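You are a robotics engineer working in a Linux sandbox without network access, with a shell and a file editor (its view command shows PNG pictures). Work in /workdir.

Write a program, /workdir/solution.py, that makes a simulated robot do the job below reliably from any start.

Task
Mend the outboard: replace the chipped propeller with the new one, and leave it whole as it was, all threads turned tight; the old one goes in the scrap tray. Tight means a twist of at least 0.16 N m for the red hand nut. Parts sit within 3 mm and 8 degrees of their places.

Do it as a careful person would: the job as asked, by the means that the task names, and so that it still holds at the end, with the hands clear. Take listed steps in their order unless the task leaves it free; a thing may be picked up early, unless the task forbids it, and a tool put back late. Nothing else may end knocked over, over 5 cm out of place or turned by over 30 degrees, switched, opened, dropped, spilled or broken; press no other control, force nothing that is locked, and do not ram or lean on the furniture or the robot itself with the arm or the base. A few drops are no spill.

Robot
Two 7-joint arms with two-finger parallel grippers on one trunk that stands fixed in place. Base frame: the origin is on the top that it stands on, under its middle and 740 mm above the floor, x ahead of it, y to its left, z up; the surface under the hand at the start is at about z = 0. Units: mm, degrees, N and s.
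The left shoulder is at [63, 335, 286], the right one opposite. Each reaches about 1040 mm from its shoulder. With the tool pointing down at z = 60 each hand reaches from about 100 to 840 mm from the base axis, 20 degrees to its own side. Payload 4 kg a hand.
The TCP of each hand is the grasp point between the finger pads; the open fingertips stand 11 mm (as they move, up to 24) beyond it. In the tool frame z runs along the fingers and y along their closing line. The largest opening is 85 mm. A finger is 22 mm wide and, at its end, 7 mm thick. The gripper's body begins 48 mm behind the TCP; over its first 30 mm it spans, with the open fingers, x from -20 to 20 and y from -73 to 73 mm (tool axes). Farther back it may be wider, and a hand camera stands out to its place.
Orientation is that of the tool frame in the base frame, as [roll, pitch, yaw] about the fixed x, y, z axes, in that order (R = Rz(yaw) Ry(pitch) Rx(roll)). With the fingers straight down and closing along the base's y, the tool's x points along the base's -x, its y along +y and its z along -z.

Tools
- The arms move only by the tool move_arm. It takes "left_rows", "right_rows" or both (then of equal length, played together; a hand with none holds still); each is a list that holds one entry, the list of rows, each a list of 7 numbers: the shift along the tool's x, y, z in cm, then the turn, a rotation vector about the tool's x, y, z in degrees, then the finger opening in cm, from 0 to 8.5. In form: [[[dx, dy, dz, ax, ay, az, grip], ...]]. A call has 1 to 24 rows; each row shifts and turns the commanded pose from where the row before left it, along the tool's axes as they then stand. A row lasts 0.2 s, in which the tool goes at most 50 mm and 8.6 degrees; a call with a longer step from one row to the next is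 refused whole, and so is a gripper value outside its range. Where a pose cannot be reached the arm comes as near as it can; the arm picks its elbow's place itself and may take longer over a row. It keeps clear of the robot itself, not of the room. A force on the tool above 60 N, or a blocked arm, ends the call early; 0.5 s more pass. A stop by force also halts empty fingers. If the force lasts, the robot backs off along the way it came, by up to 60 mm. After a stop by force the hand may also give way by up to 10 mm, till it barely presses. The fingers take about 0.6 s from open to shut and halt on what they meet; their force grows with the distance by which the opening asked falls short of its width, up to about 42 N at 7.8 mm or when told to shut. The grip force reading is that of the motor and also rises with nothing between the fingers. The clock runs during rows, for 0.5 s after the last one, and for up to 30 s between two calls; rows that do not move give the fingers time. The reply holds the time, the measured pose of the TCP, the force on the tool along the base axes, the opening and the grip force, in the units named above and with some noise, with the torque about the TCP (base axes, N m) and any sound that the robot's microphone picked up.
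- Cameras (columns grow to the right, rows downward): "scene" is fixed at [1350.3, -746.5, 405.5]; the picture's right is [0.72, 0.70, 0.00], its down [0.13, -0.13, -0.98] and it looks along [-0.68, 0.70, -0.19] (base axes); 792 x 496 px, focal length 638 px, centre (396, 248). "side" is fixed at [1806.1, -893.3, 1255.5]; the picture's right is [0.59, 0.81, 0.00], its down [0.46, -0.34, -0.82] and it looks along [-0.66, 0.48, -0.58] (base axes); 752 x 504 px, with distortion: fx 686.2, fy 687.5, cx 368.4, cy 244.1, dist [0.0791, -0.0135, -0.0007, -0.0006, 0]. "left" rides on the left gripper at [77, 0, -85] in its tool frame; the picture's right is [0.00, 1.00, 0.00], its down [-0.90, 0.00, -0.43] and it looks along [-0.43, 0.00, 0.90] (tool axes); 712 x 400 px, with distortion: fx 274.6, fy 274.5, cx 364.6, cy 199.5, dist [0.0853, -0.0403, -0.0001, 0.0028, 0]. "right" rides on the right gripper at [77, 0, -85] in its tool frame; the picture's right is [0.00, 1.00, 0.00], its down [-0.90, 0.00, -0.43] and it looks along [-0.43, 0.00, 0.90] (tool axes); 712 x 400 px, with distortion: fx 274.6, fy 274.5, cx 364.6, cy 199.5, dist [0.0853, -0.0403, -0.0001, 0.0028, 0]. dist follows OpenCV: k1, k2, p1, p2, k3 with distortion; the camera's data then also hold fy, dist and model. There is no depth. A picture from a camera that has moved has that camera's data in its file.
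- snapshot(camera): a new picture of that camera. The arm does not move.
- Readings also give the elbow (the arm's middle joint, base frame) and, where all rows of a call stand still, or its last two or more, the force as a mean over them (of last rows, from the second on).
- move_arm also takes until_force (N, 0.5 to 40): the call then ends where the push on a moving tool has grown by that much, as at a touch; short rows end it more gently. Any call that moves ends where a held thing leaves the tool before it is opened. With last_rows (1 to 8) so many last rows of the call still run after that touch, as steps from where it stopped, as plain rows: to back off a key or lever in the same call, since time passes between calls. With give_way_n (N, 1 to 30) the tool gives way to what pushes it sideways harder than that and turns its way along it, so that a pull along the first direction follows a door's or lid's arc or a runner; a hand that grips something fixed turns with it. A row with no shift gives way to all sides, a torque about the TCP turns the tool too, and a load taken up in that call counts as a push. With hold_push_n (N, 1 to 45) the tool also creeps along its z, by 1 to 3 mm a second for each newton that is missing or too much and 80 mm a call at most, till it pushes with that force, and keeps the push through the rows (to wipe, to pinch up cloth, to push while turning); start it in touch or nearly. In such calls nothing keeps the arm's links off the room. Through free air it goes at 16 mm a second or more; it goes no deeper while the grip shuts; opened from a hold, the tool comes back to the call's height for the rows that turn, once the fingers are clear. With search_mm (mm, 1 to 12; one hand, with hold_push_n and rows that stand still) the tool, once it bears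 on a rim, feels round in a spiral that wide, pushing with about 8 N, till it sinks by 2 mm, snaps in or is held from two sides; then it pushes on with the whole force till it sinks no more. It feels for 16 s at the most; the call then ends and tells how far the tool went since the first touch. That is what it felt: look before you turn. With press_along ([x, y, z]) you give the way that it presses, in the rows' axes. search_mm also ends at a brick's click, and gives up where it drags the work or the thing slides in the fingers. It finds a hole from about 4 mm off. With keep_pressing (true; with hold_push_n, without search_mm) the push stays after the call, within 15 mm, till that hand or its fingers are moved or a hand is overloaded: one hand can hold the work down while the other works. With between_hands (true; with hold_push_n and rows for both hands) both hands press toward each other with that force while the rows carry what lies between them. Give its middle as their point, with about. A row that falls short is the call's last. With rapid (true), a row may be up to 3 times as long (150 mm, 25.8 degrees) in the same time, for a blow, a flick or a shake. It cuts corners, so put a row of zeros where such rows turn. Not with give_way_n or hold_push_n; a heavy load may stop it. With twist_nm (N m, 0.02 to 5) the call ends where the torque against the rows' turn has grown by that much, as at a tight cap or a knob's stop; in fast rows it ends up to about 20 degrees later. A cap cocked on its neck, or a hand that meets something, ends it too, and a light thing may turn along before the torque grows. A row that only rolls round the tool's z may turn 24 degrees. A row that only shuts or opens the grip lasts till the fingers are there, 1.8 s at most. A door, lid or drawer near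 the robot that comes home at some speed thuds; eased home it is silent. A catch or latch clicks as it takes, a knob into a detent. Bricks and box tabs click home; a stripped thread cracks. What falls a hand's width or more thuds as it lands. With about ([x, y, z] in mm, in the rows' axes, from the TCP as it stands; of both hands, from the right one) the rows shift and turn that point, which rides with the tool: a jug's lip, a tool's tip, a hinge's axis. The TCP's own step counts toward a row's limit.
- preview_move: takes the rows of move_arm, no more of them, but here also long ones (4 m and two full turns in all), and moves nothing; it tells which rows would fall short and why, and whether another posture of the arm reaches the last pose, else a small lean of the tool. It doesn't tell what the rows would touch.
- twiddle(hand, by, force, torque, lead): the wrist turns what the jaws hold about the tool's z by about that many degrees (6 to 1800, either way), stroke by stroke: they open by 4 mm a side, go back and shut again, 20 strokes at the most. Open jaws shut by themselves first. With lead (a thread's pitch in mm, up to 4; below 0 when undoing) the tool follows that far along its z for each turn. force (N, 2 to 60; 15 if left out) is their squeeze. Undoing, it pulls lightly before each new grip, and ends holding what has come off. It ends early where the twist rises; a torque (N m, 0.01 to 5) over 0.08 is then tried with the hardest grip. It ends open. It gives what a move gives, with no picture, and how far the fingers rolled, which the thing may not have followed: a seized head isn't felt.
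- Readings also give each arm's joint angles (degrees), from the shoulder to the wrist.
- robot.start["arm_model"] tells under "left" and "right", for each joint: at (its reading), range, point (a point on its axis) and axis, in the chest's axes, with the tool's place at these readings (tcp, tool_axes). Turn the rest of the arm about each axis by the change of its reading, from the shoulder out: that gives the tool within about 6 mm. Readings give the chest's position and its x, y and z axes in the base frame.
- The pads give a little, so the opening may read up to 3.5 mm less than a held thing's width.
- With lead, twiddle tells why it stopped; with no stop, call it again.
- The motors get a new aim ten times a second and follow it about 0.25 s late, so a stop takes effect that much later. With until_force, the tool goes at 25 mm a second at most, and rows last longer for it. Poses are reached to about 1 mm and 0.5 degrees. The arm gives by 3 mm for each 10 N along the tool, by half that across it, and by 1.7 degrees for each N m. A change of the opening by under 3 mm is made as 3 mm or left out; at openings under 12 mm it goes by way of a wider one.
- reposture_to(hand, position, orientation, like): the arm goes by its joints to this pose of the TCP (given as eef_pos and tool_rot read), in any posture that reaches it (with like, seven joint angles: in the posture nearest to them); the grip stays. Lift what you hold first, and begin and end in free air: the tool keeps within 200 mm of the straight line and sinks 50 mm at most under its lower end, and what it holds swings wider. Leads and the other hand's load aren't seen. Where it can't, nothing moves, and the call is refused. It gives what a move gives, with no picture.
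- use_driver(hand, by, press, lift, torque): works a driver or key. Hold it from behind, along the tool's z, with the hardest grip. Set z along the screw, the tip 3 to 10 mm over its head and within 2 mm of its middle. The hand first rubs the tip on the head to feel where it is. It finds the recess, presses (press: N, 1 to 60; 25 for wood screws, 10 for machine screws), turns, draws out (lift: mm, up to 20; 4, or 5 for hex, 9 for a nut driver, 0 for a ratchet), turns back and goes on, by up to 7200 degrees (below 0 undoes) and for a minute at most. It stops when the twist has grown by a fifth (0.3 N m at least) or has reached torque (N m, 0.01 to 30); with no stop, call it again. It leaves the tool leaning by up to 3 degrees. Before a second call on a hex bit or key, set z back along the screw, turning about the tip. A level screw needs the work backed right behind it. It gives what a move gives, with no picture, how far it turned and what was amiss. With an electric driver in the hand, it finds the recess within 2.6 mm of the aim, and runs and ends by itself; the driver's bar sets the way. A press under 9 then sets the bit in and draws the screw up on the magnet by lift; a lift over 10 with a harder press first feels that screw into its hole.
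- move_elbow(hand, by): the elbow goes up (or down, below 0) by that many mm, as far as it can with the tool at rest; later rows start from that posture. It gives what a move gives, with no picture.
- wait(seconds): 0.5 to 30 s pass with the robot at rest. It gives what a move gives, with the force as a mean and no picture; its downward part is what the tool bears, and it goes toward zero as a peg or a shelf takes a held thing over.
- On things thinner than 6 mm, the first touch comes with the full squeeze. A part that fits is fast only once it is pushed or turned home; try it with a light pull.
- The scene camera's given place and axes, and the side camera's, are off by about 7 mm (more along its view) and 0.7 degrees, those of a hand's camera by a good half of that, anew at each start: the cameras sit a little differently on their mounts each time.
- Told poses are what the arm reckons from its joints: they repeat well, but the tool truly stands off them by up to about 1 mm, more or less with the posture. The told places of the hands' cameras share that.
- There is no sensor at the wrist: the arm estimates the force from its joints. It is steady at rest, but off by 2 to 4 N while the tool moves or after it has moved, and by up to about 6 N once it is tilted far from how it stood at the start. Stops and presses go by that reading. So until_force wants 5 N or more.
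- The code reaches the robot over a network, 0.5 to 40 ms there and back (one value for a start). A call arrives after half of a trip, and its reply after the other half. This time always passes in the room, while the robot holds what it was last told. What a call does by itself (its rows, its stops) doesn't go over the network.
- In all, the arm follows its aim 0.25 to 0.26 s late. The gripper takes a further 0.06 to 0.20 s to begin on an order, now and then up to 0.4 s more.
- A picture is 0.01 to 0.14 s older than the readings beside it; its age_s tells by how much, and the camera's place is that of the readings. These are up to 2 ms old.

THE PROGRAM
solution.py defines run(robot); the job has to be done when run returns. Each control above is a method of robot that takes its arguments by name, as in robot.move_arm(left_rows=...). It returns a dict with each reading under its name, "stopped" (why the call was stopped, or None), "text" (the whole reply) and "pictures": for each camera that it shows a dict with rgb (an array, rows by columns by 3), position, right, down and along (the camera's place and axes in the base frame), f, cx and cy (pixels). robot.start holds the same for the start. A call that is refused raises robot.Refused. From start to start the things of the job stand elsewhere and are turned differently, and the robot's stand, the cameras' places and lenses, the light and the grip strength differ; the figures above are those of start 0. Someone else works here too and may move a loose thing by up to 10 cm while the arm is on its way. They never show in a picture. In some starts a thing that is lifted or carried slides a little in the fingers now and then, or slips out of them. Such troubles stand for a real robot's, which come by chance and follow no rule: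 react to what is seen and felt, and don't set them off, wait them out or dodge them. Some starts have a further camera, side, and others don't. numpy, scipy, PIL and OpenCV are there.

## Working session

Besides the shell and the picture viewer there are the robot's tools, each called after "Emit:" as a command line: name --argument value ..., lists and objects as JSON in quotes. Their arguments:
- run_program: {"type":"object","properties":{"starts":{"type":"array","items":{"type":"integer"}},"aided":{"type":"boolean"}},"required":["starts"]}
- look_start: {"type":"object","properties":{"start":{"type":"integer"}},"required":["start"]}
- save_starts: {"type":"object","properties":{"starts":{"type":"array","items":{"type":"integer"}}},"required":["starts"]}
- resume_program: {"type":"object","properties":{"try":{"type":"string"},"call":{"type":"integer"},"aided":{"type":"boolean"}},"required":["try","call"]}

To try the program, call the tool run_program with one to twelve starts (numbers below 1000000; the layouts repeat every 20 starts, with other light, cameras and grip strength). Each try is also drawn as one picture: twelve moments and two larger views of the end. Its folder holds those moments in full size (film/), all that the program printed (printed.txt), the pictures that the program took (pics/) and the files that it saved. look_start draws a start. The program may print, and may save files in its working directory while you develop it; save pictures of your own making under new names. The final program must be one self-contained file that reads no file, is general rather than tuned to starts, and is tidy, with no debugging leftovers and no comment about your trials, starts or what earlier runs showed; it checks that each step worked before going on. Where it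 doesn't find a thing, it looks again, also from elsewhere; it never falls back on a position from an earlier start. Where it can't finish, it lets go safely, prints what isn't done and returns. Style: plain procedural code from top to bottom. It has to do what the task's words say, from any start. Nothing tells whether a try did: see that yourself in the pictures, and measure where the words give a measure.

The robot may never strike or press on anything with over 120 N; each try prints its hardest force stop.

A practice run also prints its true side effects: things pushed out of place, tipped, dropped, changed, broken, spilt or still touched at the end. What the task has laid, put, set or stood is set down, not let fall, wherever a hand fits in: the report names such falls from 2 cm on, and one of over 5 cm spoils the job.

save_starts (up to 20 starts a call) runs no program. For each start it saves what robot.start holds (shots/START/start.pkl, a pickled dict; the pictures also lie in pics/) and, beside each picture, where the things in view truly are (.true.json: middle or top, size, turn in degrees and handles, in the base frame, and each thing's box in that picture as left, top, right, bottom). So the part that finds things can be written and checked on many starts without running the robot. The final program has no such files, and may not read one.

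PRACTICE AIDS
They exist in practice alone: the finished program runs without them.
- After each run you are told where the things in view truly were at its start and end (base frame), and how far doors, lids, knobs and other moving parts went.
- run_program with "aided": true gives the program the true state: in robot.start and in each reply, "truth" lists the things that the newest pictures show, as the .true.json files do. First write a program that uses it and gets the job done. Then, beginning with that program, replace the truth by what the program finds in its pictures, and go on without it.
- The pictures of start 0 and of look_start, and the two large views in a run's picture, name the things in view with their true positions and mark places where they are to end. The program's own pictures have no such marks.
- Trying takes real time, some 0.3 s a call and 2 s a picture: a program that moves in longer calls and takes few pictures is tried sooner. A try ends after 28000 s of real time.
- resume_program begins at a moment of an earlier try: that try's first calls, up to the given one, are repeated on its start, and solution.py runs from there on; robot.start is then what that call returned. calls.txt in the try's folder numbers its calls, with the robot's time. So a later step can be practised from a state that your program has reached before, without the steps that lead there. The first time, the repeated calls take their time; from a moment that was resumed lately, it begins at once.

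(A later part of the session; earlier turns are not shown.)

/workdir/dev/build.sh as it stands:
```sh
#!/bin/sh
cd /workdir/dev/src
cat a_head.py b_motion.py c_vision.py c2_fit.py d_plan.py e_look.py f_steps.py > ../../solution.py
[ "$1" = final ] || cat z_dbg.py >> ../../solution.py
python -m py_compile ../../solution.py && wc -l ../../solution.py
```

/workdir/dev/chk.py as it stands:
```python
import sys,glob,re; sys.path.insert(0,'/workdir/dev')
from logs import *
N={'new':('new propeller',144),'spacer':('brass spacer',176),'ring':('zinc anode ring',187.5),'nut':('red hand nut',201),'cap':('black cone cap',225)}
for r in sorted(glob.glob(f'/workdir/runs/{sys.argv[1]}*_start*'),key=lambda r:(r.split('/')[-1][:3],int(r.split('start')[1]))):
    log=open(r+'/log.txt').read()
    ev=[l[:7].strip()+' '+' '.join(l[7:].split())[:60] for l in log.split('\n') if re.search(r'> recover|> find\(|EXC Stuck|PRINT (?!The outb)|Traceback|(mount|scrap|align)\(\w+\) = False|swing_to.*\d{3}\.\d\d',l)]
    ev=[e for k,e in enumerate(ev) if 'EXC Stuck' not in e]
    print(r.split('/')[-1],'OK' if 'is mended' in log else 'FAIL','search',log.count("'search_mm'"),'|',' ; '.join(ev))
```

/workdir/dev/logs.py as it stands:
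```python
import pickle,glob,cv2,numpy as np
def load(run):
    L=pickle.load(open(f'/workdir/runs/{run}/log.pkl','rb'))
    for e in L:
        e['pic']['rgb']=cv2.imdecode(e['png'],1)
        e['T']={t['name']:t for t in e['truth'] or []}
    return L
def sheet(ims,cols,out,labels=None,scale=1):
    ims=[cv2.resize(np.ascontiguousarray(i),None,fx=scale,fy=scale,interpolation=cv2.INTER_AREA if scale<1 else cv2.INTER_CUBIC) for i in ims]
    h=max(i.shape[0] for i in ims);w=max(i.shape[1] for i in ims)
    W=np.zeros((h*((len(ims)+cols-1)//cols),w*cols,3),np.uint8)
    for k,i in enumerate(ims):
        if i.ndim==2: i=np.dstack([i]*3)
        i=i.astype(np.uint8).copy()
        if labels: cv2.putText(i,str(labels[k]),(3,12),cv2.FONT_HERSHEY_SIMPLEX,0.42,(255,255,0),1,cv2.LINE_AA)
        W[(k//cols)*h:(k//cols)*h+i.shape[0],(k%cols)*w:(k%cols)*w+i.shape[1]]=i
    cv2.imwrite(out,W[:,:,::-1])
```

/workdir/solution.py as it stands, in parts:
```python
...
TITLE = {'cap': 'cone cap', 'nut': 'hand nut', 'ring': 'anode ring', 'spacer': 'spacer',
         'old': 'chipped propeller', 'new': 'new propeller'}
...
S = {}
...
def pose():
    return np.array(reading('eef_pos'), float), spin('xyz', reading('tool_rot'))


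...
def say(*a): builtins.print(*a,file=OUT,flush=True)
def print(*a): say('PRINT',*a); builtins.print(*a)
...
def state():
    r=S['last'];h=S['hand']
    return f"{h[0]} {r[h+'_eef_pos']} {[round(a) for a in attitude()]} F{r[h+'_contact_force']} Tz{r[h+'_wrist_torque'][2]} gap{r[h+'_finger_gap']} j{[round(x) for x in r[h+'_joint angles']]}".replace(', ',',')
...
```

Emit:
run_program --starts '[38,24,39,37]' --aided true

```text
start 38: the program ran to its end; ended at 623 s after 349 calls; force stops 0; side effects: none; picture: runs/026_start38/film.png
truly, at the start (base frame, mm): new propeller middle [367.0, 462.0, 26.0], turned 84.0 degrees; brass spacer middle [330.0, 150.0, 176.0], turned -90.0 degrees; zinc anode ring middle [330.0, 150.0, 188.0], turned -90.0 degrees; red hand nut middle [330.0, 150.0, 201.0], turned -90.0 degrees; black cone cap middle [330.0, 150.0, 225.0], turned -90.0 degrees; chipped propeller middle [316.0, 146.0, 144.0], turned -90.0 degrees; scrap tray top [275.0, -122.0, 4.0], turned -110.0 degrees
truly, at the end (base frame, mm): new propeller middle [341.0, 140.0, 144.0], turned 32.0 degrees; brass spacer middle [330.0, 150.0, 176.0], turned -120.0 degrees; zinc anode ring middle [330.0, 151.0, 188.0], turned -30.0 degrees; red hand nut middle [330.0, 150.0, 201.0], turned 180.0 degrees; black cone cap middle [330.0, 150.0, 225.0], turned -29.0 degrees; chipped propeller middle [264.0, -122.0, 30.0], turned -109.0 degrees; scrap tray top [275.0, -122.0, 4.0], turned -110.0 degrees
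The outboard is mended.

start 24: the program ran to its end; ended at 580 s after 315 calls; force stops 0; side effects: none; picture: runs/026_start24/film.png
truly, at the start (base frame, mm): new propeller middle [247.0, 571.0, 26.0], turned -144.0 degrees; brass spacer middle [230.0, 250.0, 176.0], turned -90.0 degrees; zinc anode ring middle [230.0, 250.0, 188.0], turned -90.0 degrees; red hand nut middle [230.0, 250.0, 201.0], turned -90.0 degrees; black cone cap middle [230.0, 250.0, 225.0], turned -90.0 degrees; chipped propeller middle [216.0, 246.0, 144.0], turned -90.0 degrees; scrap tray top [231.0, 9.0, 4.0], turned -94.0 degrees; leaflet middle [545.0, -116.0, 133.0], turned -86.0 degrees
truly, at the end (base frame, mm): new propeller middle [234.0, 263.0, 144.0], turned 150.0 degrees; brass spacer middle [230.0, 249.0, 176.0], turned -120.0 degrees; zinc anode ring middle [230.0, 250.0, 188.0], turned 0.0 degrees; red hand nut middle [230.0, 250.0, 201.0], turned 179.0 degrees; black cone cap middle [230.0, 250.0, 225.0], turned -150.0 degrees; chipped propeller middle [220.0, 16.0, 30.0], turned -137.0 degrees; scrap tray top [231.0, 9.0, 4.0], turned -94.0 degrees
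The outboard is mended.

start 39: the program ran to its end; ended at 569 s after 314 calls; force stops 0; side effects: none; picture: runs/026_start39/film.png
truly, at the start (base frame, mm): new propeller middle [398.0, 509.0, 26.0], turned -127.0 degrees; brass spacer middle [330.0, 250.0, 176.0], turned -90.0 degrees; zinc anode ring middle [330.0, 250.0, 188.0], turned -90.0 degrees; red hand nut middle [330.0, 250.0, 201.0], turned -90.0 degrees; black cone cap middle [330.0, 250.0, 225.0], turned -90.0 degrees; chipped propeller middle [316.0, 246.0, 144.0], turned -90.0 degrees; scrap tray top [239.0, -39.0, 4.0], turned -65.0 degrees
truly, at the end (base frame, mm): new propeller middle [334.0, 263.0, 144.0], turned 149.0 degrees; brass spacer middle [330.0, 249.0, 176.0], turned -120.0 degrees; zinc anode ring middle [330.0, 249.0, 188.0], turned -90.0 degrees; red hand nut middle [330.0, 250.0, 201.0], turned 151.0 degrees; black cone cap middle [330.0, 250.0, 225.0], turned -61.0 degrees; chipped propeller middle [229.0, -32.0, 30.0], turned -139.0 degrees; scrap tray top [239.0, -39.0, 4.0], turned -65.0 degrees
The outboard is mended.

start 37: the program ran to its end; ended at 645 s after 344 calls; force stops 0; side effects: none; picture: runs/026_start37/film.png
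truly, at the start (base frame, mm): new propeller middle [418.0, 42.0, 26.0], turned -178.0 degrees; brass spacer middle [600.0, -70.0, 176.0], turned 0.0 degrees; zinc anode ring middle [600.0, -70.0, 188.0], turned 0.0 degrees; red hand nut middle [600.0, -70.0, 201.0], turned 0.0 degrees; black cone cap middle [600.0, -70.0, 225.0], turned 0.0 degrees; chipped propeller middle [604.0, -84.0, 144.0], turned 0.0 degrees; scrap tray top [888.0, -55.0, 4.0], turned -6.0 degrees; gear oil bottle middle [420.0, 310.0, 96.0], turned 0.0 degrees; marine grease tub middle [300.0, 290.0, 40.0], turned 0.0 degrees; peg basket middle [240.0, -330.0, 20.0], turned -9.0 degrees
truly, at the end (base frame, mm): new propeller middle [611.0, -60.0, 144.0], turned 121.0 degrees; brass spacer middle [600.0, -70.0, 176.0], turned 61.0 degrees; zinc anode ring middle [599.0, -70.0, 188.0], turned 0.0 degrees; red hand nut middle [600.0, -70.0, 201.0], turned -117.0 degrees; black cone cap middle [600.0, -70.0, 225.0], turned 52.0 degrees; chipped propeller middle [889.0, -69.0, 30.0], turned 3.0 degrees; scrap tray top [888.0, -55.0, 4.0], turned -6.0 degrees; gear oil bottle middle [420.0, 310.0, 96.0], turned 0.0 degrees; marine grease tub middle [300.0, 290.0, 40.0], turned 0.0 degrees
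The outboard is mended.
```

```bash
cd /workdir; python dev/chk.py 026
```

```text
026_start24 OK search 2 | 
026_start37 OK search 0 | 333.9 > recover(new) ; 336.4 > find(new [422.3, 25.6, 298.6])
026_start38 OK search 0 | 
026_start39 OK search 1 | 
```

```bash
cd /workdir; awk '/> recover\(new/{f=1} f' runs/026_start37/log.txt | cut -c1-215 | head -24; grep -h "fit_pose" runs/026_*/log.txt | cut -c1-200
```

```text
 333.9 > recover(new)
 336.4  > find(new [422.3, 25.6, 298.6])
 340.1   < travel([422.3, 25.6, 260.0] 134.47) = None | r [422.7,26.1,260.1] [134,0] F[-0.7,-0.1,1.5] Tz0.04 gap85.2 j[31,31,-23,76,12,75,80] 
 343.7   < travel([422.3, 25.6, 260.0] 44.47) = None | r [422.4,25.8,260.1] [44,0] F[-0.7,-1.5,-0.2] Tz0.02 gap85.2 j[43,29,-3,76,1,75,-1] 
 347.4   < travel([422.3, 25.6, 260.0] -45.53) = None | r [422.4,26.2,260.4] [-45,0] F[-1.3,-1.0,1.1] Tz0.0 gap85.2 j[56,29,19,77,-9,75,-82] 
 351.3    < travel([442.5, 0.1, 106.0] -49.20) = None | r [442.4,-1.4,105.1] [-49,0] F[-1.1,-0.5,1.0] Tz0.08 gap85.2 j[51,39,17,91,-14,52,-78] 
 355.7    < travel([382.5, 0.1, 106.0] 40.80) = None | r [381.9,-0.0,106.4] [41,0] F[-0.5,0.0,1.1] Tz0.03 gap85.2 j[43,34,-4,100,3,46,-8] 
 360.1    < travel([442.5, 0.1, 106.0] 130.80) = None | r [442.2,0.6,105.9] [131,0] F[-0.9,0.4,0.7] Tz-0.11 gap85.2 j[25,42,-26,90,21,53,73] 
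 360.1    < fit_pose((pic pic pic) new [442.5, 0.1, 26.0]) = {at=[442.5, 2.3, 25.9] up=[0.0, 0.0, 1.0] match=0.45} |  T[442.0,4.0,26.0] y-172.0 t0
 360.1   < examine(new [442.5, 0.1, 26.0]) = True |  T[442.0,4.0,26.0] y-172.0 t0
 360.1  < find(new [422.3, 25.6, 298.6]) = None | r [442.2,0.6,105.9] [131,0] F[-0.9,0.4,0.7] Tz-0.11 gap85.2 j[25,42,-26,90,21,53,73] T[442.0,4.0,26.0] y-172.0 t0
 360.1 < recover(new) = None | r [442.2,0.6,105.9] [131,0] F[-0.9,0.4,0.7] Tz-0.11 gap85.2 j[25,42,-26,90,21,53,73] T[442.0,4.0,26.0] y-172.0 t0
 360.1 > mount(new)
 360.1  < choose_grip(new 0.00 ()) = (right 53.00 0.00 68.00 0.00) |  T[442.0,4.0,26.0] y-172.0 t0
 381.0   < travel([442.5, 2.3, 116.1] 53.00 0.00) = None | r [443.2,2.1,116.7] [53,0] F[-0.6,0.3,2.2] Tz0.02 gap68.4 j[37,38,-6,90,4,52,9] 
        fit new ([442.7, 2.3, 26.0] 0.46) T[442.0,4.0,26.0] y-172.0 t0
 381.0   < still_there(new 14) = True |  T[442.0,4.0,26.0] y-172.0 t0
        fit new ([441.7, 2.5, 26.0] 0.34) T[442.0,4.0,26.0] y-172.0 t0
 383.9   < still_there(new 7) = True |  T[442.0,4.0,26.0] y-172.0 t0
 386.2  < approach(new 53.00 0.00 68.00) = True | r [441.9,2.8,61.5] [53,0] F[-1.0,-0.3,1.0] Tz0.11 gap68.4 j[37,43,-6,92,5,45,8] T[442.0,4.0,26.0] y-172.0 t0
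 387.8  < shut_on(new) = None | r [441.5,3.0,61.6] [53,0] F[-1.8,-1.1,1.4] Tz0.01 gap43.7 j[37,43,-6,92,5,45,8] T[441.0,5.0,26.0] y-172.0 t0
 394.4   < travel([600.4, -71.6, 298.5] -14.00) = None | r [601.5,-71.6,297.3] [-14,-1] F[-0.9,0.7,-2.7] Tz-0.07 gap43.7 j[28,43,8,45,-6,93,-36] T[602.0,-71.0,262.0] y121.0 t1
        fit new ([597.1, -70.6, 256.5] 0.32) T[602.0,-70.0,262.0] y121.0 t1
 404.4   < lower(179.50) = 0.10 | r [600.4,-71.1,179.6] [-14,0] F[-0.3,0.9,0.4] Tz0.03 gap43.7 j[29,45,8,63,-6,72,-36] T[601.0,-70.0,144.0] y121.0 t0
  58.5  < fit_pose((pic pic pic) new [260.0, 560.0, 26.0]) = {at=[257.4, 561.0, 27.1] up=[0.0, 0.0, 1.0] match=0.44} |  T[258.0,562.0,26.0] y-144.0 t0
  72.4  < fit_pose((pic pic pic) new [420.0, 20.0, 26.0]) = {at=[422.9, 26.4, 25.5] up=[0.0, 0.0, 1.0] match=0.44} |  T[423.0,28.0,26.0] y-178.0 t0
 360.1    < fit_pose((pic pic pic) new [442.5, 0.1, 26.0]) = {at=[442.5, 2.3, 25.9] up=[0.0, 0.0, 1.0] match=0.45} |  T[442.0,4.0,26.0] y-172.0 t0
  61.9  < fit_pose((pic pic pic) new [360.0, 460.0, 26.0]) = {at=[355.5, 461.7, 26.3] up=[-0.0, 0.0, 1.0] match=0.52} |  T[353.0,460.0,26.0] y84.0 t0
  55.5  < fit_pose((pic pic pic) new [410.0, 510.0, 26.0]) = {at=[411.4, 503.8, 25.4] up=[0.0, 0.0, 1.0] match=0.49} |  T[411.0,504.0,26.0] y-127.0 t0
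```

```bash
cd /workdir; cat > dev/src/x7.py <<'E'


import random
RNG=random.Random(); DROPS={}; P_DROP=0.4; SALT=1
_route=route; _play=play
def play(rows, **options):
    f=sys._getframe(1)
    if S['held'] and f.f_code.co_name=='travel' and len(rows)>4 and S['held'] in WHICH and DROPS.get(S['held'],0)<2 and RNG.random()<P_DROP:
        name=S['held']; p,axes=pose(); P=[]
        for r in rows:
            p=p+axes@np.array(r[:3])*10; axes=axes@Rotation.from_rotvec(r[3:6],degrees=True).as_matrix(); P.append(p)
        ok=[k for k in range(1,len(rows)) if P[k][2]>130]
        if ok:
            k=RNG.choice(ok); DROPS[name]=DROPS.get(name,0)+1
            if k>20: _play(rows[:k-10]); rows=rows[k-10:]; k=10
            _play(rows[:k]+[r[:6]+[8.5] for r in rows[k:k+2]])
            S['last']=dict(S['last'],stopped='the held thing left the tool')
            say('%6.1f DROP'%S['last']['time_s'],name,state(),'dshaft %.0f'%np.linalg.norm(pose()[0][:2]-S['shaft']))
            return S['last']['stopped']
    return _play(rows, **options)
WHICH=tuple(TITLE)
_run0=_run
def _run(robot):
    RNG.seed(str(robot.start['left_eef_pos'])+str(int(robot.start['pictures']['left']['rgb'].sum()))+str(SALT))
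    _run0(robot)
E
cat > dev/rec.py <<'E'
import sys,glob,re
for r in sorted(glob.glob(f'/workdir/runs/{sys.argv[1]}*_start*'),key=lambda r:(r.split('/')[-1][:3],int(r.split('start')[1]))):
    log=open(r+'/log.txt').read(); out=[]; on=False
    for l in log.split('\n'):
        m=re.search(r'DROP (\w+).*dshaft (\d+)',l)
        if m: out.append(f'\n   {l[:6]} drop {m[1]} d{m[2]}:'); continue
        if '> recover' in l and not (out and out[-1].endswith(':')): out.append(f'\n   {l[:6]} '+l.split('> ')[1]+':')
        m=re.search(r'< examine\((\w+) .*\) = (\w+) \|.*? t(\d+)$',l) or re.search(r'< examine\((\w+) .*\) = (\w+)()',l)
        if m: out.append(('' if m[2]=='True' else 'no')+f'[t{m[3]} m{last}]' if m[2]=='True' else f'no{last}')
        m=re.search(r'fit_pose.*match=([\d.]+)',l)
        if m: last=m[1][1:]
        m=re.search(r'choose_grip\((\w+) .*= \((\w)\w+ (\S+) (\S+) (\S+) (\S+)\)',l)
        if m and (float(m[4])!=0 or float(m[6])!=0): out.append(f'grip({m[1]} {m[2]} {float(m[4]):.0f}>{float(m[6]):.0f})')
        if '> turn_over' in l: out.append('TURN')
        if re.search(r'approach\(.*= False',l): out.append('approachFalse')
        m=re.search(r'< (mount|scrap|align)\((\w+)\) = False',l)
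        if m: out.append(f'{m[1]}({m[2]})False')
        if 'PRINT Stopped' in l or 'Traceback' in l or 'PRINT The hand' in l: out.append('\n   !! '+l[:100])
    print(r.split('/')[-1],'OK' if 'is mended' in log else 'FAIL',' '.join(out))
E
sh dev/build.sh; cat dev/src/x7.py >> solution.py
```

```text
1448 ../../solution.py
```

Emit:
run_program --starts '[60,61,62,64,67,69,70,73]' --aided true

```text
start 60: the program ran to its end; ended at 1165 s after 532 calls; force stops 0; side effects: prop spacer was dropped, not set down; prop worn was dropped, not set down; prop new was dropped, not set down; picture: runs/027_start60/film.png
truly, at the start (base frame, mm): new propeller middle [406.0, -156.0, 26.0], turned 26.0 degrees; brass spacer middle [550.0, 30.0, 176.0], turned 0.0 degrees; zinc anode ring middle [550.0, 30.0, 188.0], turned 0.0 degrees; red hand nut middle [550.0, 30.0, 201.0], turned 0.0 degrees; black cone cap middle [550.0, 30.0, 225.0], turned 0.0 degrees; chipped propeller middle [554.0, 16.0, 144.0], turned 0.0 degrees; scrap tray top [825.0, -54.0, 4.0], turned -31.0 degrees; gear oil bottle middle [370.0, 410.0, 96.0], turned 0.0 degrees; peg basket middle [190.0, -230.0, 20.0], turned -9.0 degrees
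truly, at the end (base frame, mm): new propeller middle [554.0, 17.0, 144.0], turned -1.0 degrees; brass spacer middle [799.0, 180.0, 15.0], turned -103.0 degrees; zinc anode ring middle [350.0, 151.0, 6.0], turned 14.0 degrees; red hand nut middle [319.0, 67.0, 8.0], turned -168.0 degrees; black cone cap middle [418.0, 250.0, 13.0], turned -118.0 degrees; chipped propeller middle [822.0, -69.0, 30.0], turned -26.0 degrees; scrap tray top [825.0, -54.0, 4.0], turned -31.0 degrees; gear oil bottle middle [370.0, 410.0, 96.0], turned 0.0 degrees; marine grease tub middle [250.0, 390.0, 40.0], turned 0.0 degrees
solution.py:1019: UserWarning: Gimbal lock detected. Setting third angle to zero since it is not possible to uniquely determine all angles.
  swing_to(middle - hang(-90 * SIDE[giver], 90), -90 * SIDE[giver], 90, sideways)
solution.py:1026: UserWarning: Gimbal lock detected. Setting third angle to zero since it is not possible to uniquely determine all angles.
  swing_to(point + (0, 150 * SIDE[taker], 0), heading, 90, sideways)
Stopped: no hand gets at the spacer
Not done: put on the spacer; put on the anode ring; align the new propeller; screw on the hand nut; press on the cone cap

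start 61: the program ran to its end; ended at 1251 s after 686 calls; force stops 0; side effects: none; picture: runs/027_start61/film.png
truly, at the start (base frame, mm): new propeller middle [501.0, 402.0, 26.0], turned 45.0 degrees; brass spacer middle [330.0, 150.0, 176.0], turned -90.0 degrees; zinc anode ring middle [330.0, 150.0, 188.0], turned -90.0 degrees; red hand nut middle [330.0, 150.0, 201.0], turned -90.0 degrees; black cone cap middle [330.0, 150.0, 225.0], turned -90.0 degrees; chipped propeller middle [316.0, 146.0, 144.0], turned -90.0 degrees; scrap tray top [300.0, -108.0, 4.0], turned -83.0 degrees; leaflet middle [649.0, -117.0, 133.0], turned -88.0 degrees; scrap tray middle [300.0, -108.0, 15.0], turned -83.0 degrees
truly, at the end (base frame, mm): new propeller middle [501.0, 402.0, 26.0], turned 45.0 degrees; brass spacer middle [330.0, 150.0, 176.0], turned -90.0 degrees; zinc anode ring middle [330.0, 150.0, 188.0], turned -90.0 degrees; red hand nut middle [330.0, 150.0, 201.0], turned -90.0 degrees; black cone cap middle [356.0, 340.0, 14.0], turned 1.0 degrees; chipped propeller middle [316.0, 146.0, 144.0], turned -90.0 degrees; scrap tray top [300.0, -108.0, 4.0], turned -83.0 degrees
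Stopped: the cone cap could not be taken
Not done: take off the cone cap; take off the hand nut; take off the anode ring; take off the spacer; scrap the chipped propeller; put on the new propeller; put on the spacer; put on the anode ring; align the new propeller; screw on the hand nut; press on the cone cap

start 62: the program ran to its end; ended at 943 s after 483 calls; force stops 0; side effects: none; picture: runs/027_start62/film.png
truly, at the start (base frame, mm): new propeller middle [408.0, -108.0, 26.0], turned -79.0 degrees; brass spacer middle [600.0, -20.0, 176.0], turned 0.0 degrees; zinc anode ring middle [600.0, -20.0, 188.0], turned 0.0 degrees; red hand nut middle [600.0, -20.0, 201.0], turned 0.0 degrees; black cone cap middle [600.0, -20.0, 225.0], turned 0.0 degrees; chipped propeller middle [604.0, -34.0, 144.0], turned 0.0 degrees; scrap tray top [848.0, -92.0, 4.0], turned -6.0 degrees; gear oil bottle middle [420.0, 360.0, 96.0], turned 0.0 degrees; marine grease tub middle [300.0, 340.0, 40.0], turned 0.0 degrees; peg basket middle [240.0, -280.0, 20.0], turned -9.0 degrees
truly, at the end (base frame, mm): new propeller middle [586.0, -16.0, 144.0], turned -120.0 degrees; brass spacer middle [601.0, -20.0, 176.0], turned -30.0 degrees; zinc anode ring middle [600.0, -20.0, 188.0], turned 132.0 degrees; red hand nut middle [600.0, -20.0, 201.0], turned -170.0 degrees; black cone cap middle [600.0, -20.0, 225.0], turned -31.0 degrees; chipped propeller middle [851.0, -105.0, 30.0], turned 2.0 degrees; scrap tray top [848.0, -92.0, 4.0], turned -6.0 degrees; gear oil bottle middle [420.0, 360.0, 96.0], turned 0.0 degrees; marine grease tub middle [300.0, 340.0, 40.0], turned 0.0 degrees
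The outboard is mended.

start 64: the program ran to its end; ended at 247 s after 104 calls; force stops 0; side effects: none; picture: runs/027_start64/film.png
truly, at the start (base frame, mm): new propeller middle [247.0, 571.0, 26.0], turned -144.0 degrees; brass spacer middle [230.0, 250.0, 176.0], turned -90.0 degrees; zinc anode ring middle [230.0, 250.0, 188.0], turned -90.0 degrees; red hand nut middle [230.0, 250.0, 201.0], turned -90.0 degrees; black cone cap middle [230.0, 250.0, 225.0], turned -90.0 degrees; chipped propeller middle [216.0, 246.0, 144.0], turned -90.0 degrees; scrap tray top [231.0, 9.0, 4.0], turned -94.0 degrees; leaflet middle [545.0, -116.0, 133.0], turned -86.0 degrees; gear oil bottle middle [610.0, 430.0, 96.0], turned -90.0 degrees
truly, at the end (base frame, mm): new propeller middle [247.0, 571.0, 26.0], turned -144.0 degrees; brass spacer middle [230.0, 250.0, 176.0], turned -90.0 degrees; zinc anode ring middle [230.0, 250.0, 188.0], turned -90.0 degrees; red hand nut middle [230.0, 250.0, 201.0], turned -90.0 degrees; black cone cap middle [156.0, 449.0, 13.0], turned 10.0 degrees; chipped propeller middle [216.0, 246.0, 144.0], turned -90.0 degrees; scrap tray top [231.0, 9.0, 4.0], turned -94.0 degrees
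Stopped: no hand gets at the cone cap
Not done: take off the cone cap; take off the hand nut; take off the anode ring; take off the spacer; scrap the chipped propeller; put on the new propeller; put on the spacer; put on the anode ring; align the new propeller; screw on the hand nut; press on the cone cap

start 67: the program ran to its end; ended at 549 s after 262 calls; force stops 0; side effects: prop new was dropped, not set down; prop worn was dropped, not set down; prop spacer was dropped, not set down; picture: runs/027_start67/film.png
truly, at the start (base frame, mm): new propeller middle [405.0, -59.0, 26.0], turned -166.0 degrees; brass spacer middle [600.0, -20.0, 176.0], turned 0.0 degrees; zinc anode ring middle [600.0, -20.0, 188.0], turned 0.0 degrees; red hand nut middle [600.0, -20.0, 201.0], turned 0.0 degrees; black cone cap middle [600.0, -20.0, 225.0], turned 0.0 degrees; chipped propeller middle [604.0, -34.0, 144.0], turned 0.0 degrees; scrap tray top [880.0, -99.0, 4.0], turned 20.0 degrees; gear oil bottle middle [420.0, 360.0, 96.0], turned 0.0 degrees; marine grease tub middle [300.0, 340.0, 40.0], turned 0.0 degrees
truly, at the end (base frame, mm): 
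solution.py:1019: UserWarning: Gimbal lock detected. Setting third angle to zero since it is not possible to uniquely determine all angles.
  swing_to(middle - hang(-90 * SIDE[giver], 90), -90 * SIDE[giver], 90, sideways)
Stopped: it found no way there; nothing moved
Not done: put on the new propeller; put on the spacer; put on the anode ring; align the new propeller; screw on the hand nut; press on the cone cap

start 69: the program ran to its end; ended at 753 s after 404 calls; force stops 0; side effects: none; picture: runs/027_start69/film.png
truly, at the start (base frame, mm): new propeller middle [436.0, 431.0, 26.0], turned 56.0 degrees; brass spacer middle [330.0, 150.0, 176.0], turned -90.0 degrees; zinc anode ring middle [330.0, 150.0, 188.0], turned -90.0 degrees; red hand nut middle [330.0, 150.0, 201.0], turned -90.0 degrees; black cone cap middle [330.0, 150.0, 225.0], turned -90.0 degrees; chipped propeller middle [316.0, 146.0, 144.0], turned -90.0 degrees; scrap tray top [339.0, -80.0, 4.0], turned -87.0 degrees; leaflet middle [597.0, -166.0, 133.0], turned -87.0 degrees; scrap tray middle [339.0, -80.0, 15.0], turned -87.0 degrees
truly, at the end (base frame, mm): new propeller middle [339.0, 140.0, 144.0], turned 29.0 degrees; brass spacer middle [330.0, 150.0, 176.0], turned -60.0 degrees; zinc anode ring middle [330.0, 150.0, 188.0], turned 57.0 degrees; red hand nut middle [330.0, 150.0, 201.0], turned -150.0 degrees; black cone cap middle [330.0, 150.0, 225.0], turned -24.0 degrees; chipped propeller middle [327.0, -79.0, 30.0], turned -100.0 degrees; scrap tray top [339.0, -80.0, 4.0], turned -87.0 degrees
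The outboard is mended.

start 70: the program ran to its end; ended at 1073 s after 544 calls; force stops 0; side effects: none; picture: runs/027_start70/film.png
truly, at the start (base frame, mm): new propeller middle [316.0, 321.0, 26.0], turned 178.0 degrees; brass spacer middle [280.0, 100.0, 176.0], turned -90.0 degrees; zinc anode ring middle [280.0, 100.0, 188.0], turned -90.0 degrees; red hand nut middle [280.0, 100.0, 201.0], turned -90.0 degrees; black cone cap middle [280.0, 100.0, 225.0], turned -90.0 degrees; chipped propeller middle [266.0, 96.0, 144.0], turned -90.0 degrees; scrap tray top [280.0, -163.0, 4.0], turned -101.0 degrees; leaflet middle [595.0, -170.0, 133.0], turned -97.0 degrees
truly, at the end (base frame, mm): new propeller middle [283.0, 114.0, 144.0], turned 149.0 degrees; brass spacer middle [281.0, 100.0, 176.0], turned -63.0 degrees; zinc anode ring middle [280.0, 100.0, 188.0], turned -91.0 degrees; red hand nut middle [280.0, 100.0, 201.0], turned -110.0 degrees; black cone cap middle [280.0, 100.0, 225.0], turned -89.0 degrees; chipped propeller middle [266.0, -159.0, 30.0], turned -110.0 degrees; scrap tray top [280.0, -163.0, 4.0], turned -101.0 degrees
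The outboard is mended.

start 73: the program ran to its end; ended at 626 s after 301 calls; force stops 0; side effects: prop nut on the floor; picture: runs/027_start73/film.png
truly, at the start (base frame, mm): new propeller middle [381.0, 467.0, 26.0], turned 107.0 degrees; brass spacer middle [330.0, 250.0, 176.0], turned -90.0 degrees; zinc anode ring middle [330.0, 250.0, 188.0], turned -90.0 degrees; red hand nut middle [330.0, 250.0, 201.0], turned -90.0 degrees; black cone cap middle [330.0, 250.0, 225.0], turned -90.0 degrees; chipped propeller middle [316.0, 246.0, 144.0], turned -90.0 degrees; scrap tray top [221.0, -40.0, 4.0], turned -74.0 degrees; leaflet middle [620.0, -54.0, 133.0], turned -97.0 degrees
truly, at the end (base frame, mm): new propeller middle [381.0, 467.0, 26.0], turned 107.0 degrees; brass spacer middle [330.0, 250.0, 176.0], turned -90.0 degrees; zinc anode ring middle [330.0, 250.0, 188.0], turned -90.0 degrees; red hand nut middle [-815.0, 5427.0, -723.0], turned 73.0 degrees; black cone cap middle [411.0, 50.0, 15.0], turned -113.0 degrees; chipped propeller middle [316.0, 246.0, 144.0], turned -90.0 degrees; scrap tray top [221.0, -40.0, 4.0], turned -74.0 degrees
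Stopped: the hand nut was not found
Not done: take off the hand nut; take off the anode ring; take off the spacer; scrap the chipped propeller; put on the new propeller; put on the spacer; put on the anode ring; align the new propeller; screw on the hand nut; press on the cone cap
```

```bash
cd /workdir; python dev/rec.py 027
```

```text
027_start60 FAIL [t0 m.44] 
    231.9 drop nut d78: [t180 m.32] grip(nut r -25>56) [t90 m.30] 
    335.2 recover(nut): [t180 m.33] grip(nut r -45>45) 
    377.4 recover(nut): [t180 m.32] grip(nut r -45>45) [t90 m.39] grip(nut r 35>-45) 
    486.8 drop nut d229: [t90 m.36] grip(nut r -25>56) [t171 m.33] grip(nut r -45>45) [t90 m.39] grip(nut r 35>-45) [t0 m.51] 
    755.3 drop old d49: 
    799.9 drop new d233: [t0 m.53] TURN 
    916.4 drop new d178: [t0 m.43] 
   1012.4 drop spacer d228: [t0 m.58] 
   1067.5 drop spacer d15: no.21 no.18 [t90 m.29] 
   !! PRINT Stopped: no hand gets at the spacer
027_start61 FAIL [t0 m.50] 
     99.2 drop cap d192: [t108 m.40] [t108 m.40] [t108 m.41] [t108 m.41] [t108 m.40] [t108 m.39] [t108 m.41] [t108 m.40] [t108 m.40] [t108 m.42] [t108 m.41] [t90 m.39] 
    633.9 recover(cap): [t108 m.43] 
    689.0 drop cap d192: [t108 m.42] [t90 m.36] [t90 m.37] [t90 m.37] [t90 m.38] [t90 m.36] [t90 m.37] [t90 m.37] [t90 m.37] [t90 m.35] [t90 m.36] [t90 m.37] [t90 m.37] 
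   !! PRINT Stopped: the cone cap could not be taken
027_start62 OK [t0 m.47] 
    239.5 drop nut d236: [t0 m.52] 
    286.4 drop nut d240: [t0 m.46] grip(nut r 35>35) [t0 m.51] 
    423.8 drop spacer d148: [t0 m.54] grip(spacer r -25>-25) [t0 m.58] 
    606.0 drop spacer d204: [t0 m.54] 
    685.3 drop ring d82: [t180 m.52]
027_start64 FAIL [t0 m.49] 
    101.1 drop cap d199: [t111 m.49] grip(cap l -45>56) [t0 m.49] 
    204.5 drop cap d228: [t108 m.55] 
   !! PRINT Stopped: no hand gets at the cone cap
027_start67 FAIL [t0 m.52] 
    256.1 recover(ring): 
    294.4 drop spacer d217: [t0 m.61] 
    371.1 drop old d82: [t174 m.38] grip(old r 35>35) 
    464.4 drop new d57: [t0 m.50] TURN 
   !! PRINT Stopped: it found no way there; nothing moved
027_start69 OK [t0 m.46] 
    247.7 drop ring d270: [t180 m.54] 
    309.0 drop ring d271: [t180 m.54] approachFalse [t0 m.52]
027_start70 OK [t0 m.47] 
    242.2 drop nut d157: [t90 m.39] grip(nut l 35>35) [t90 m.46] grip(nut l -25>56) [t171 m.35] grip(nut l -45>45) [t90 m.44] grip(nut l 35>-45) [t0 m.49] 
    520.3 drop nut d308: [t0 m.49] 
    704.0 drop spacer d362: no.22 [t0 m.59] 
    780.6 drop spacer d347: [t0 m.59]
027_start73 FAIL [t0 m.47] 
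    213.3 recover(nut): no.00 no.00 no.11 no.08 no.01 
   !! PRINT Stopped: the hand nut was not found
```

```bash
cd /workdir; ls; ls dev dev/src; wc -l dev/src/*; cat dev/build.sh; cat dev/src/a_head.py dev/src/b_motion.py
```

```text
__pycache__
dev
pics
runs
shots
solution.py
start0
dev:
a.png
b.png
bak
build.sh
c3_new.py
cam.py
chk.py
lib0.py
logs.py
m.png
mont.py
mounts.pkl
o1.txt
o2.txt
reach.py
rec.py
scenes0.png
scenes1.png
src
summ.py
t1.py
t10.py
t11.py
t12.py
t13.py
t14.py
t15.py
t16.py
t2.py
t3.py
t4.py
t5.py
t6.py
t7.py
t8.py
t9.py
tv.py
v1.py
v2.py

dev/src:
a_head.py
b_motion.py
c2_fit.py
c_vision.py
d_plan.py
dbg0.py
e_look.py
f_steps.py
x1.py
x2.py
x3.py
x4.py
x5.py
x6.py
x7.py
z_dbg.py
   60 dev/src/a_head.py
  153 dev/src/b_motion.py
  182 dev/src/c2_fit.py
  164 dev/src/c_vision.py
  144 dev/src/d_plan.py
   28 dev/src/dbg0.py
  202 dev/src/e_look.py
  480 dev/src/f_steps.py
   19 dev/src/x1.py
  200 dev/src/x2.py
   19 dev/src/x3.py
   13 dev/src/x4.py
   61 dev/src/x5.py
   25 dev/src/x6.py
   25 dev/src/x7.py
   63 dev/src/z_dbg.py
 1838 total
#!/bin/sh
cd /workdir/dev/src
cat a_head.py b_motion.py c_vision.py c2_fit.py d_plan.py e_look.py f_steps.py > ../../solution.py
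[ "$1" = final ] || cat z_dbg.py >> ../../solution.py
python -m py_compile ../../solution.py && wc -l ../../solution.py
import itertools
import math

import cv2
import numpy as np
from scipy import ndimage, optimize
from scipy.spatial.transform import Rotation

# The robot (mm).
SHOULDER = {'left': np.array([60.0, 330.0, 286.0]), 'right': np.array([60.0, -330.0, 286.0])}
SIDE = {'left': 1, 'right': -1}
UPPER_ARM, FOREARM, HAND = 420.8, 314.4, 309.5
CAMERA = np.array([77.0, 0.0, -85.0])
UP = np.array([0.0, 0.0, 1.0])
REST = np.array([300.0, 380.0, 480.0])  # where the idle left hand waits; the right one waits opposite
HOVER = 55.0
SLIDE = 8.0  # how far a part may slide down in the fingers unnoticed

# The outboard on its stand: the level of each part's underside on the shaft, and the stand as boxes
# (half width, from, to, height) in a frame on the shaft whose y runs up the outboard's leg.
SEAT = {'old': 118.0, 'new': 118.0, 'spacer': 170.0, 'ring': 182.0, 'nut': 193.0, 'cap': 210.0}
SHAFT_TOP = 221.0
BOARD_TOP = 12.0
STAND = [(85, -75, 190, BOARD_TOP), (58, -24, 24, 64), (46, 128, 166, 64), (16, -102, 176, 110),
         (32, -32, 32, 118), (66, 106, 124, 198), (44, 162, 178, 130)]
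TRAY_HALF, TRAY_FLOOR, TRAY_RIM = 120.0, 4.0, 30.0

# The parts: name, radius, height, and width between the shut jaws.
TITLE = {'cap': 'cone cap', 'nut': 'hand nut', 'ring': 'anode ring', 'spacer': 'spacer',
         'old': 'chipped propeller', 'new': 'new propeller'}
RADIUS = {'cap': 14.0, 'nut': 17.0, 'ring': 19.5, 'spacer': 15.0, 'old': 86.0, 'new': 86.0}
HEIGHT = {'cap': 30.0, 'nut': 16.0, 'ring': 11.0, 'spacer': 12.0, 'old': 52.0, 'new': 52.0}
WIDTH = {'cap': 27.8, 'nut': 33.4, 'ring': 38.0, 'spacer': 29.2, 'old': 44.0, 'new': 44.0}
PITCH, THREAD = 1.5, 9.0

# How the parts look: (radius, height) along the body, and the radii of the circles on the lower and upper face.
PROFILE = {'cap': [(13.3, 0), (13.7, 11), (12.5, 17.5), (10.6, 22.5), (7.7, 26.5), (2, 29.6)],
           'nut': [(16, 0), (16, 16)], 'ring': [(19.2, 0), (19.2, 11)], 'spacer': [(14.8, 0), (14.8, 12)],
           'old': [(24, 0), (21.5, 52)], 'new': [(24, 0), (21.5, 52)]}
MARKS = {'cap': ([], []), 'nut': ([4.4], [7.6, 4.3]), 'ring': ([19.2, 6.4], [19.2, 6.4]),
         'spacer': ([14.8, 6.4], [14.8, 6.4]), 'old': ([24, 6.4], [21.5, 6.4]), 'new': ([24, 6.4], [21.5, 6.4])}
PROPELLERS = ('old', 'new')
EITHER_WAY_UP = ('ring', 'spacer', 'old')

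# The map of the work top.
CELL = 10.0
GRID = np.moveaxis(np.mgrid[-150:1200:CELL, -700:900:CELL], 0, 2)
TALLEST = 285.0
TOP_COLOUR = np.array([78.0, 104.0, 122.0], np.float32)

S = {}


class Stuck(Exception):
    """The job cannot go on."""


class Lost(Exception):
    """The part is not in the fingers."""


# ---------------------------------------------------------------- moving

def wrap(angle, period=360.0):
    return (angle + period / 2) % period - period / 2


def spin(axis, angle):
    return Rotation.from_euler(axis, angle, degrees=True).as_matrix()


def above(xy, z):
    return np.array([xy[0], xy[1], z], float)


def bearing(angle):
    return np.array([math.cos(math.radians(angle)), math.sin(math.radians(angle))])


def tool_axes(heading, tilt=0.0):
    """Fingers down with the camera on the side `heading`; `tilt` leans the fingertips that way."""
    return spin('z', heading) @ np.diag([1.0, -1.0, -1.0]) @ spin('y', tilt)


def reading(name):
    return S['last'][S['hand'] + '_' + name]


def pose():
    return np.array(reading('eef_pos'), float), spin('xyz', reading('tool_rot'))


def azimuth(point, hand=None):
    d = np.asarray(point)[:2] - SHOULDER[hand or S['hand']][:2]
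    return math.degrees(math.atan2(d[1], d[0]))


def attitude():
    """Heading and tilt of the tool, the heading counted on past 180 degrees as the wrist is wound."""
    p, axes = pose()
    wound = azimuth(p) - SIDE[S['hand']] * sum(reading('joint angles')[4::2])
    heading = wound + wrap(math.degrees(math.atan2(axes[0, 1], -axes[1, 1])) - wound)
    return heading, math.degrees(math.atan2(axes[2, 0], -axes[2, 2]))


def fingertip(gap):
    """How far the fingertips stand beyond the TCP at this opening."""
    return math.sqrt(57.5 ** 2 - (gap / 2 - 5.5) ** 2) - 33


def row(shift=(0, 0, 0), turn=(0, 0, 0)):
    return [float(v) for v in (*np.divide(shift, 10), *turn, S['grip'][S['hand']] / 10)]


def play(rows, **options):
    """Runs the rows; tells why they were stopped, if they were."""
    for first in range(0, len(rows), 24):
        S['last'] = S['robot'].move_arm(**{S['hand'] + '_rows': [rows[first:first + 24]]}, **options)
        S['heard'] += [line for line in S['last']['text'].splitlines() if line.startswith('heard')]
        if S['last']['stopped']:
            return S['last']['stopped']
    return None


def jaws(gap):
    S['grip'][S['hand']] = gap
    play([row()])


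def route(stops, step):
    """Rows that lead in straight lines through the stops, each a (point, heading, tilt)."""
    p, axes = pose()
    heading, tilt = attitude()
    rows = []
    for goal, new_heading, new_tilt in stops:
        start, length = p, np.linalg.norm(goal - p)
        turn = math.hypot(new_heading - heading, new_tilt - tilt)
        count = max(1, math.ceil(length / step), math.ceil(turn / 7.5))
        shares = np.cumsum([0.5] + [1] * (count - 1) + [0.5]) / count if count > 1 else [1.0]
        for s in shares:
            q = start + s * (goal - start)
            turned = tool_axes(heading + s * (new_heading - heading), tilt + s * (new_tilt - tilt))
            rows.append(row(axes.T @ (q - p), Rotation.from_matrix(axes.T @ turned).as_rotvec(degrees=True)))
            p, axes = q, turned
        heading, tilt = new_heading, new_tilt
    return rows


def move(point, heading=None, tilt=None, step=40, **options):
    now = attitude()
    stop = (np.asarray(point, float), now[0] if heading is None else heading, now[1] if tilt is None else tilt)
    return play(route([stop], step), **options)


def back_off():
    p, axes = pose()
    move(p - HOVER * axes[:, 2])


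def roll_rows(angle, step=22):
    count = max(1, math.ceil(abs(angle) / step))
    return [row(turn=(0, 0, angle / count))] * count


def settle(point, heading, tilt=0.0, within=0.5):
    """Brings the tool to a pose in free air, correcting what the first move leaves over."""
    for _ in range(4):
        p, axes = pose()
        angle = math.degrees(Rotation.from_matrix(axes.T @ tool_axes(heading, tilt)).magnitude())
        if np.linalg.norm((p - point)[:2]) < within and max(abs(p[2] - point[2]), angle) < within + 0.4:
            return
        move(point, heading, tilt, step=25)


def arm_plan(point, heading, tilt, hand):
    """Joint angles of the elbow-up posture for a tool pose, or None where the arm does not reach it with ease."""
    along = tool_axes(heading, tilt)[:, 2]
    wrist = np.asarray(point) - HAND * along
    out, high = np.linalg.norm((wrist - SHOULDER[hand])[:2]), wrist[2] - SHOULDER[hand][2]
    span = math.hypot(out, high)
    if not 260 < span < 718 or min(np.linalg.norm((q - SHOULDER[hand])[:2]) for q in (point, wrist)) < 165:
        return None
    if np.linalg.norm(wrist[:2] - REST[:2] * (1, -SIDE[hand])) < 200:
        return None
    elbow = math.acos((span ** 2 - UPPER_ARM ** 2 - FOREARM ** 2) / (2 * UPPER_ARM * FOREARM))
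    lean = math.atan2(out, high) - math.atan2(FOREARM * math.sin(elbow), UPPER_ARM + FOREARM * math.cos(elbow))
    swing = azimuth(wrist, hand)
    forearm = above(bearing(swing) * math.sin(lean + elbow), math.cos(lean + elbow))
    bend = math.degrees(math.acos(np.clip(forearm @ along, -1, 1)))
    if bend > 114:
        return None
    side = -SIDE[hand]
    return [side * swing, math.degrees(lean), 0.0, math.degrees(elbow), 0.0, bend, side * wrap(heading - swing)]


def swing_to(point, heading, tilt=0.0, wrist=()):
    """Goes by the joints into the elbow-up posture; only for poses high above everything."""
    angles = Rotation.from_matrix(tool_axes(heading, tilt)).as_euler('xyz', degrees=True)
    like = arm_plan(point, heading, tilt, S['hand'])[:7 - len(wrist)] + list(wrist)
    S['last'] = S['robot'].reposture_to(hand=S['hand'], position=[float(v) for v in point],
                                        orientation=angles.tolist(), like=like)


def unwind():
    """Takes the hand up high and the arm back into its plain posture."""
    swing = azimuth(pose()[0])
    move(above(pose()[0], max(pose()[0][2], 380)))
    swing_to(above(SHOULDER[S['hand']][:2] + 420 * bearing(swing), 420), swing)


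def raise_elbow():
    if abs(reading('joint angles')[2]) > 35:
        S['last'] = S['robot'].move_elbow(hand=S['hand'], by=200)
```

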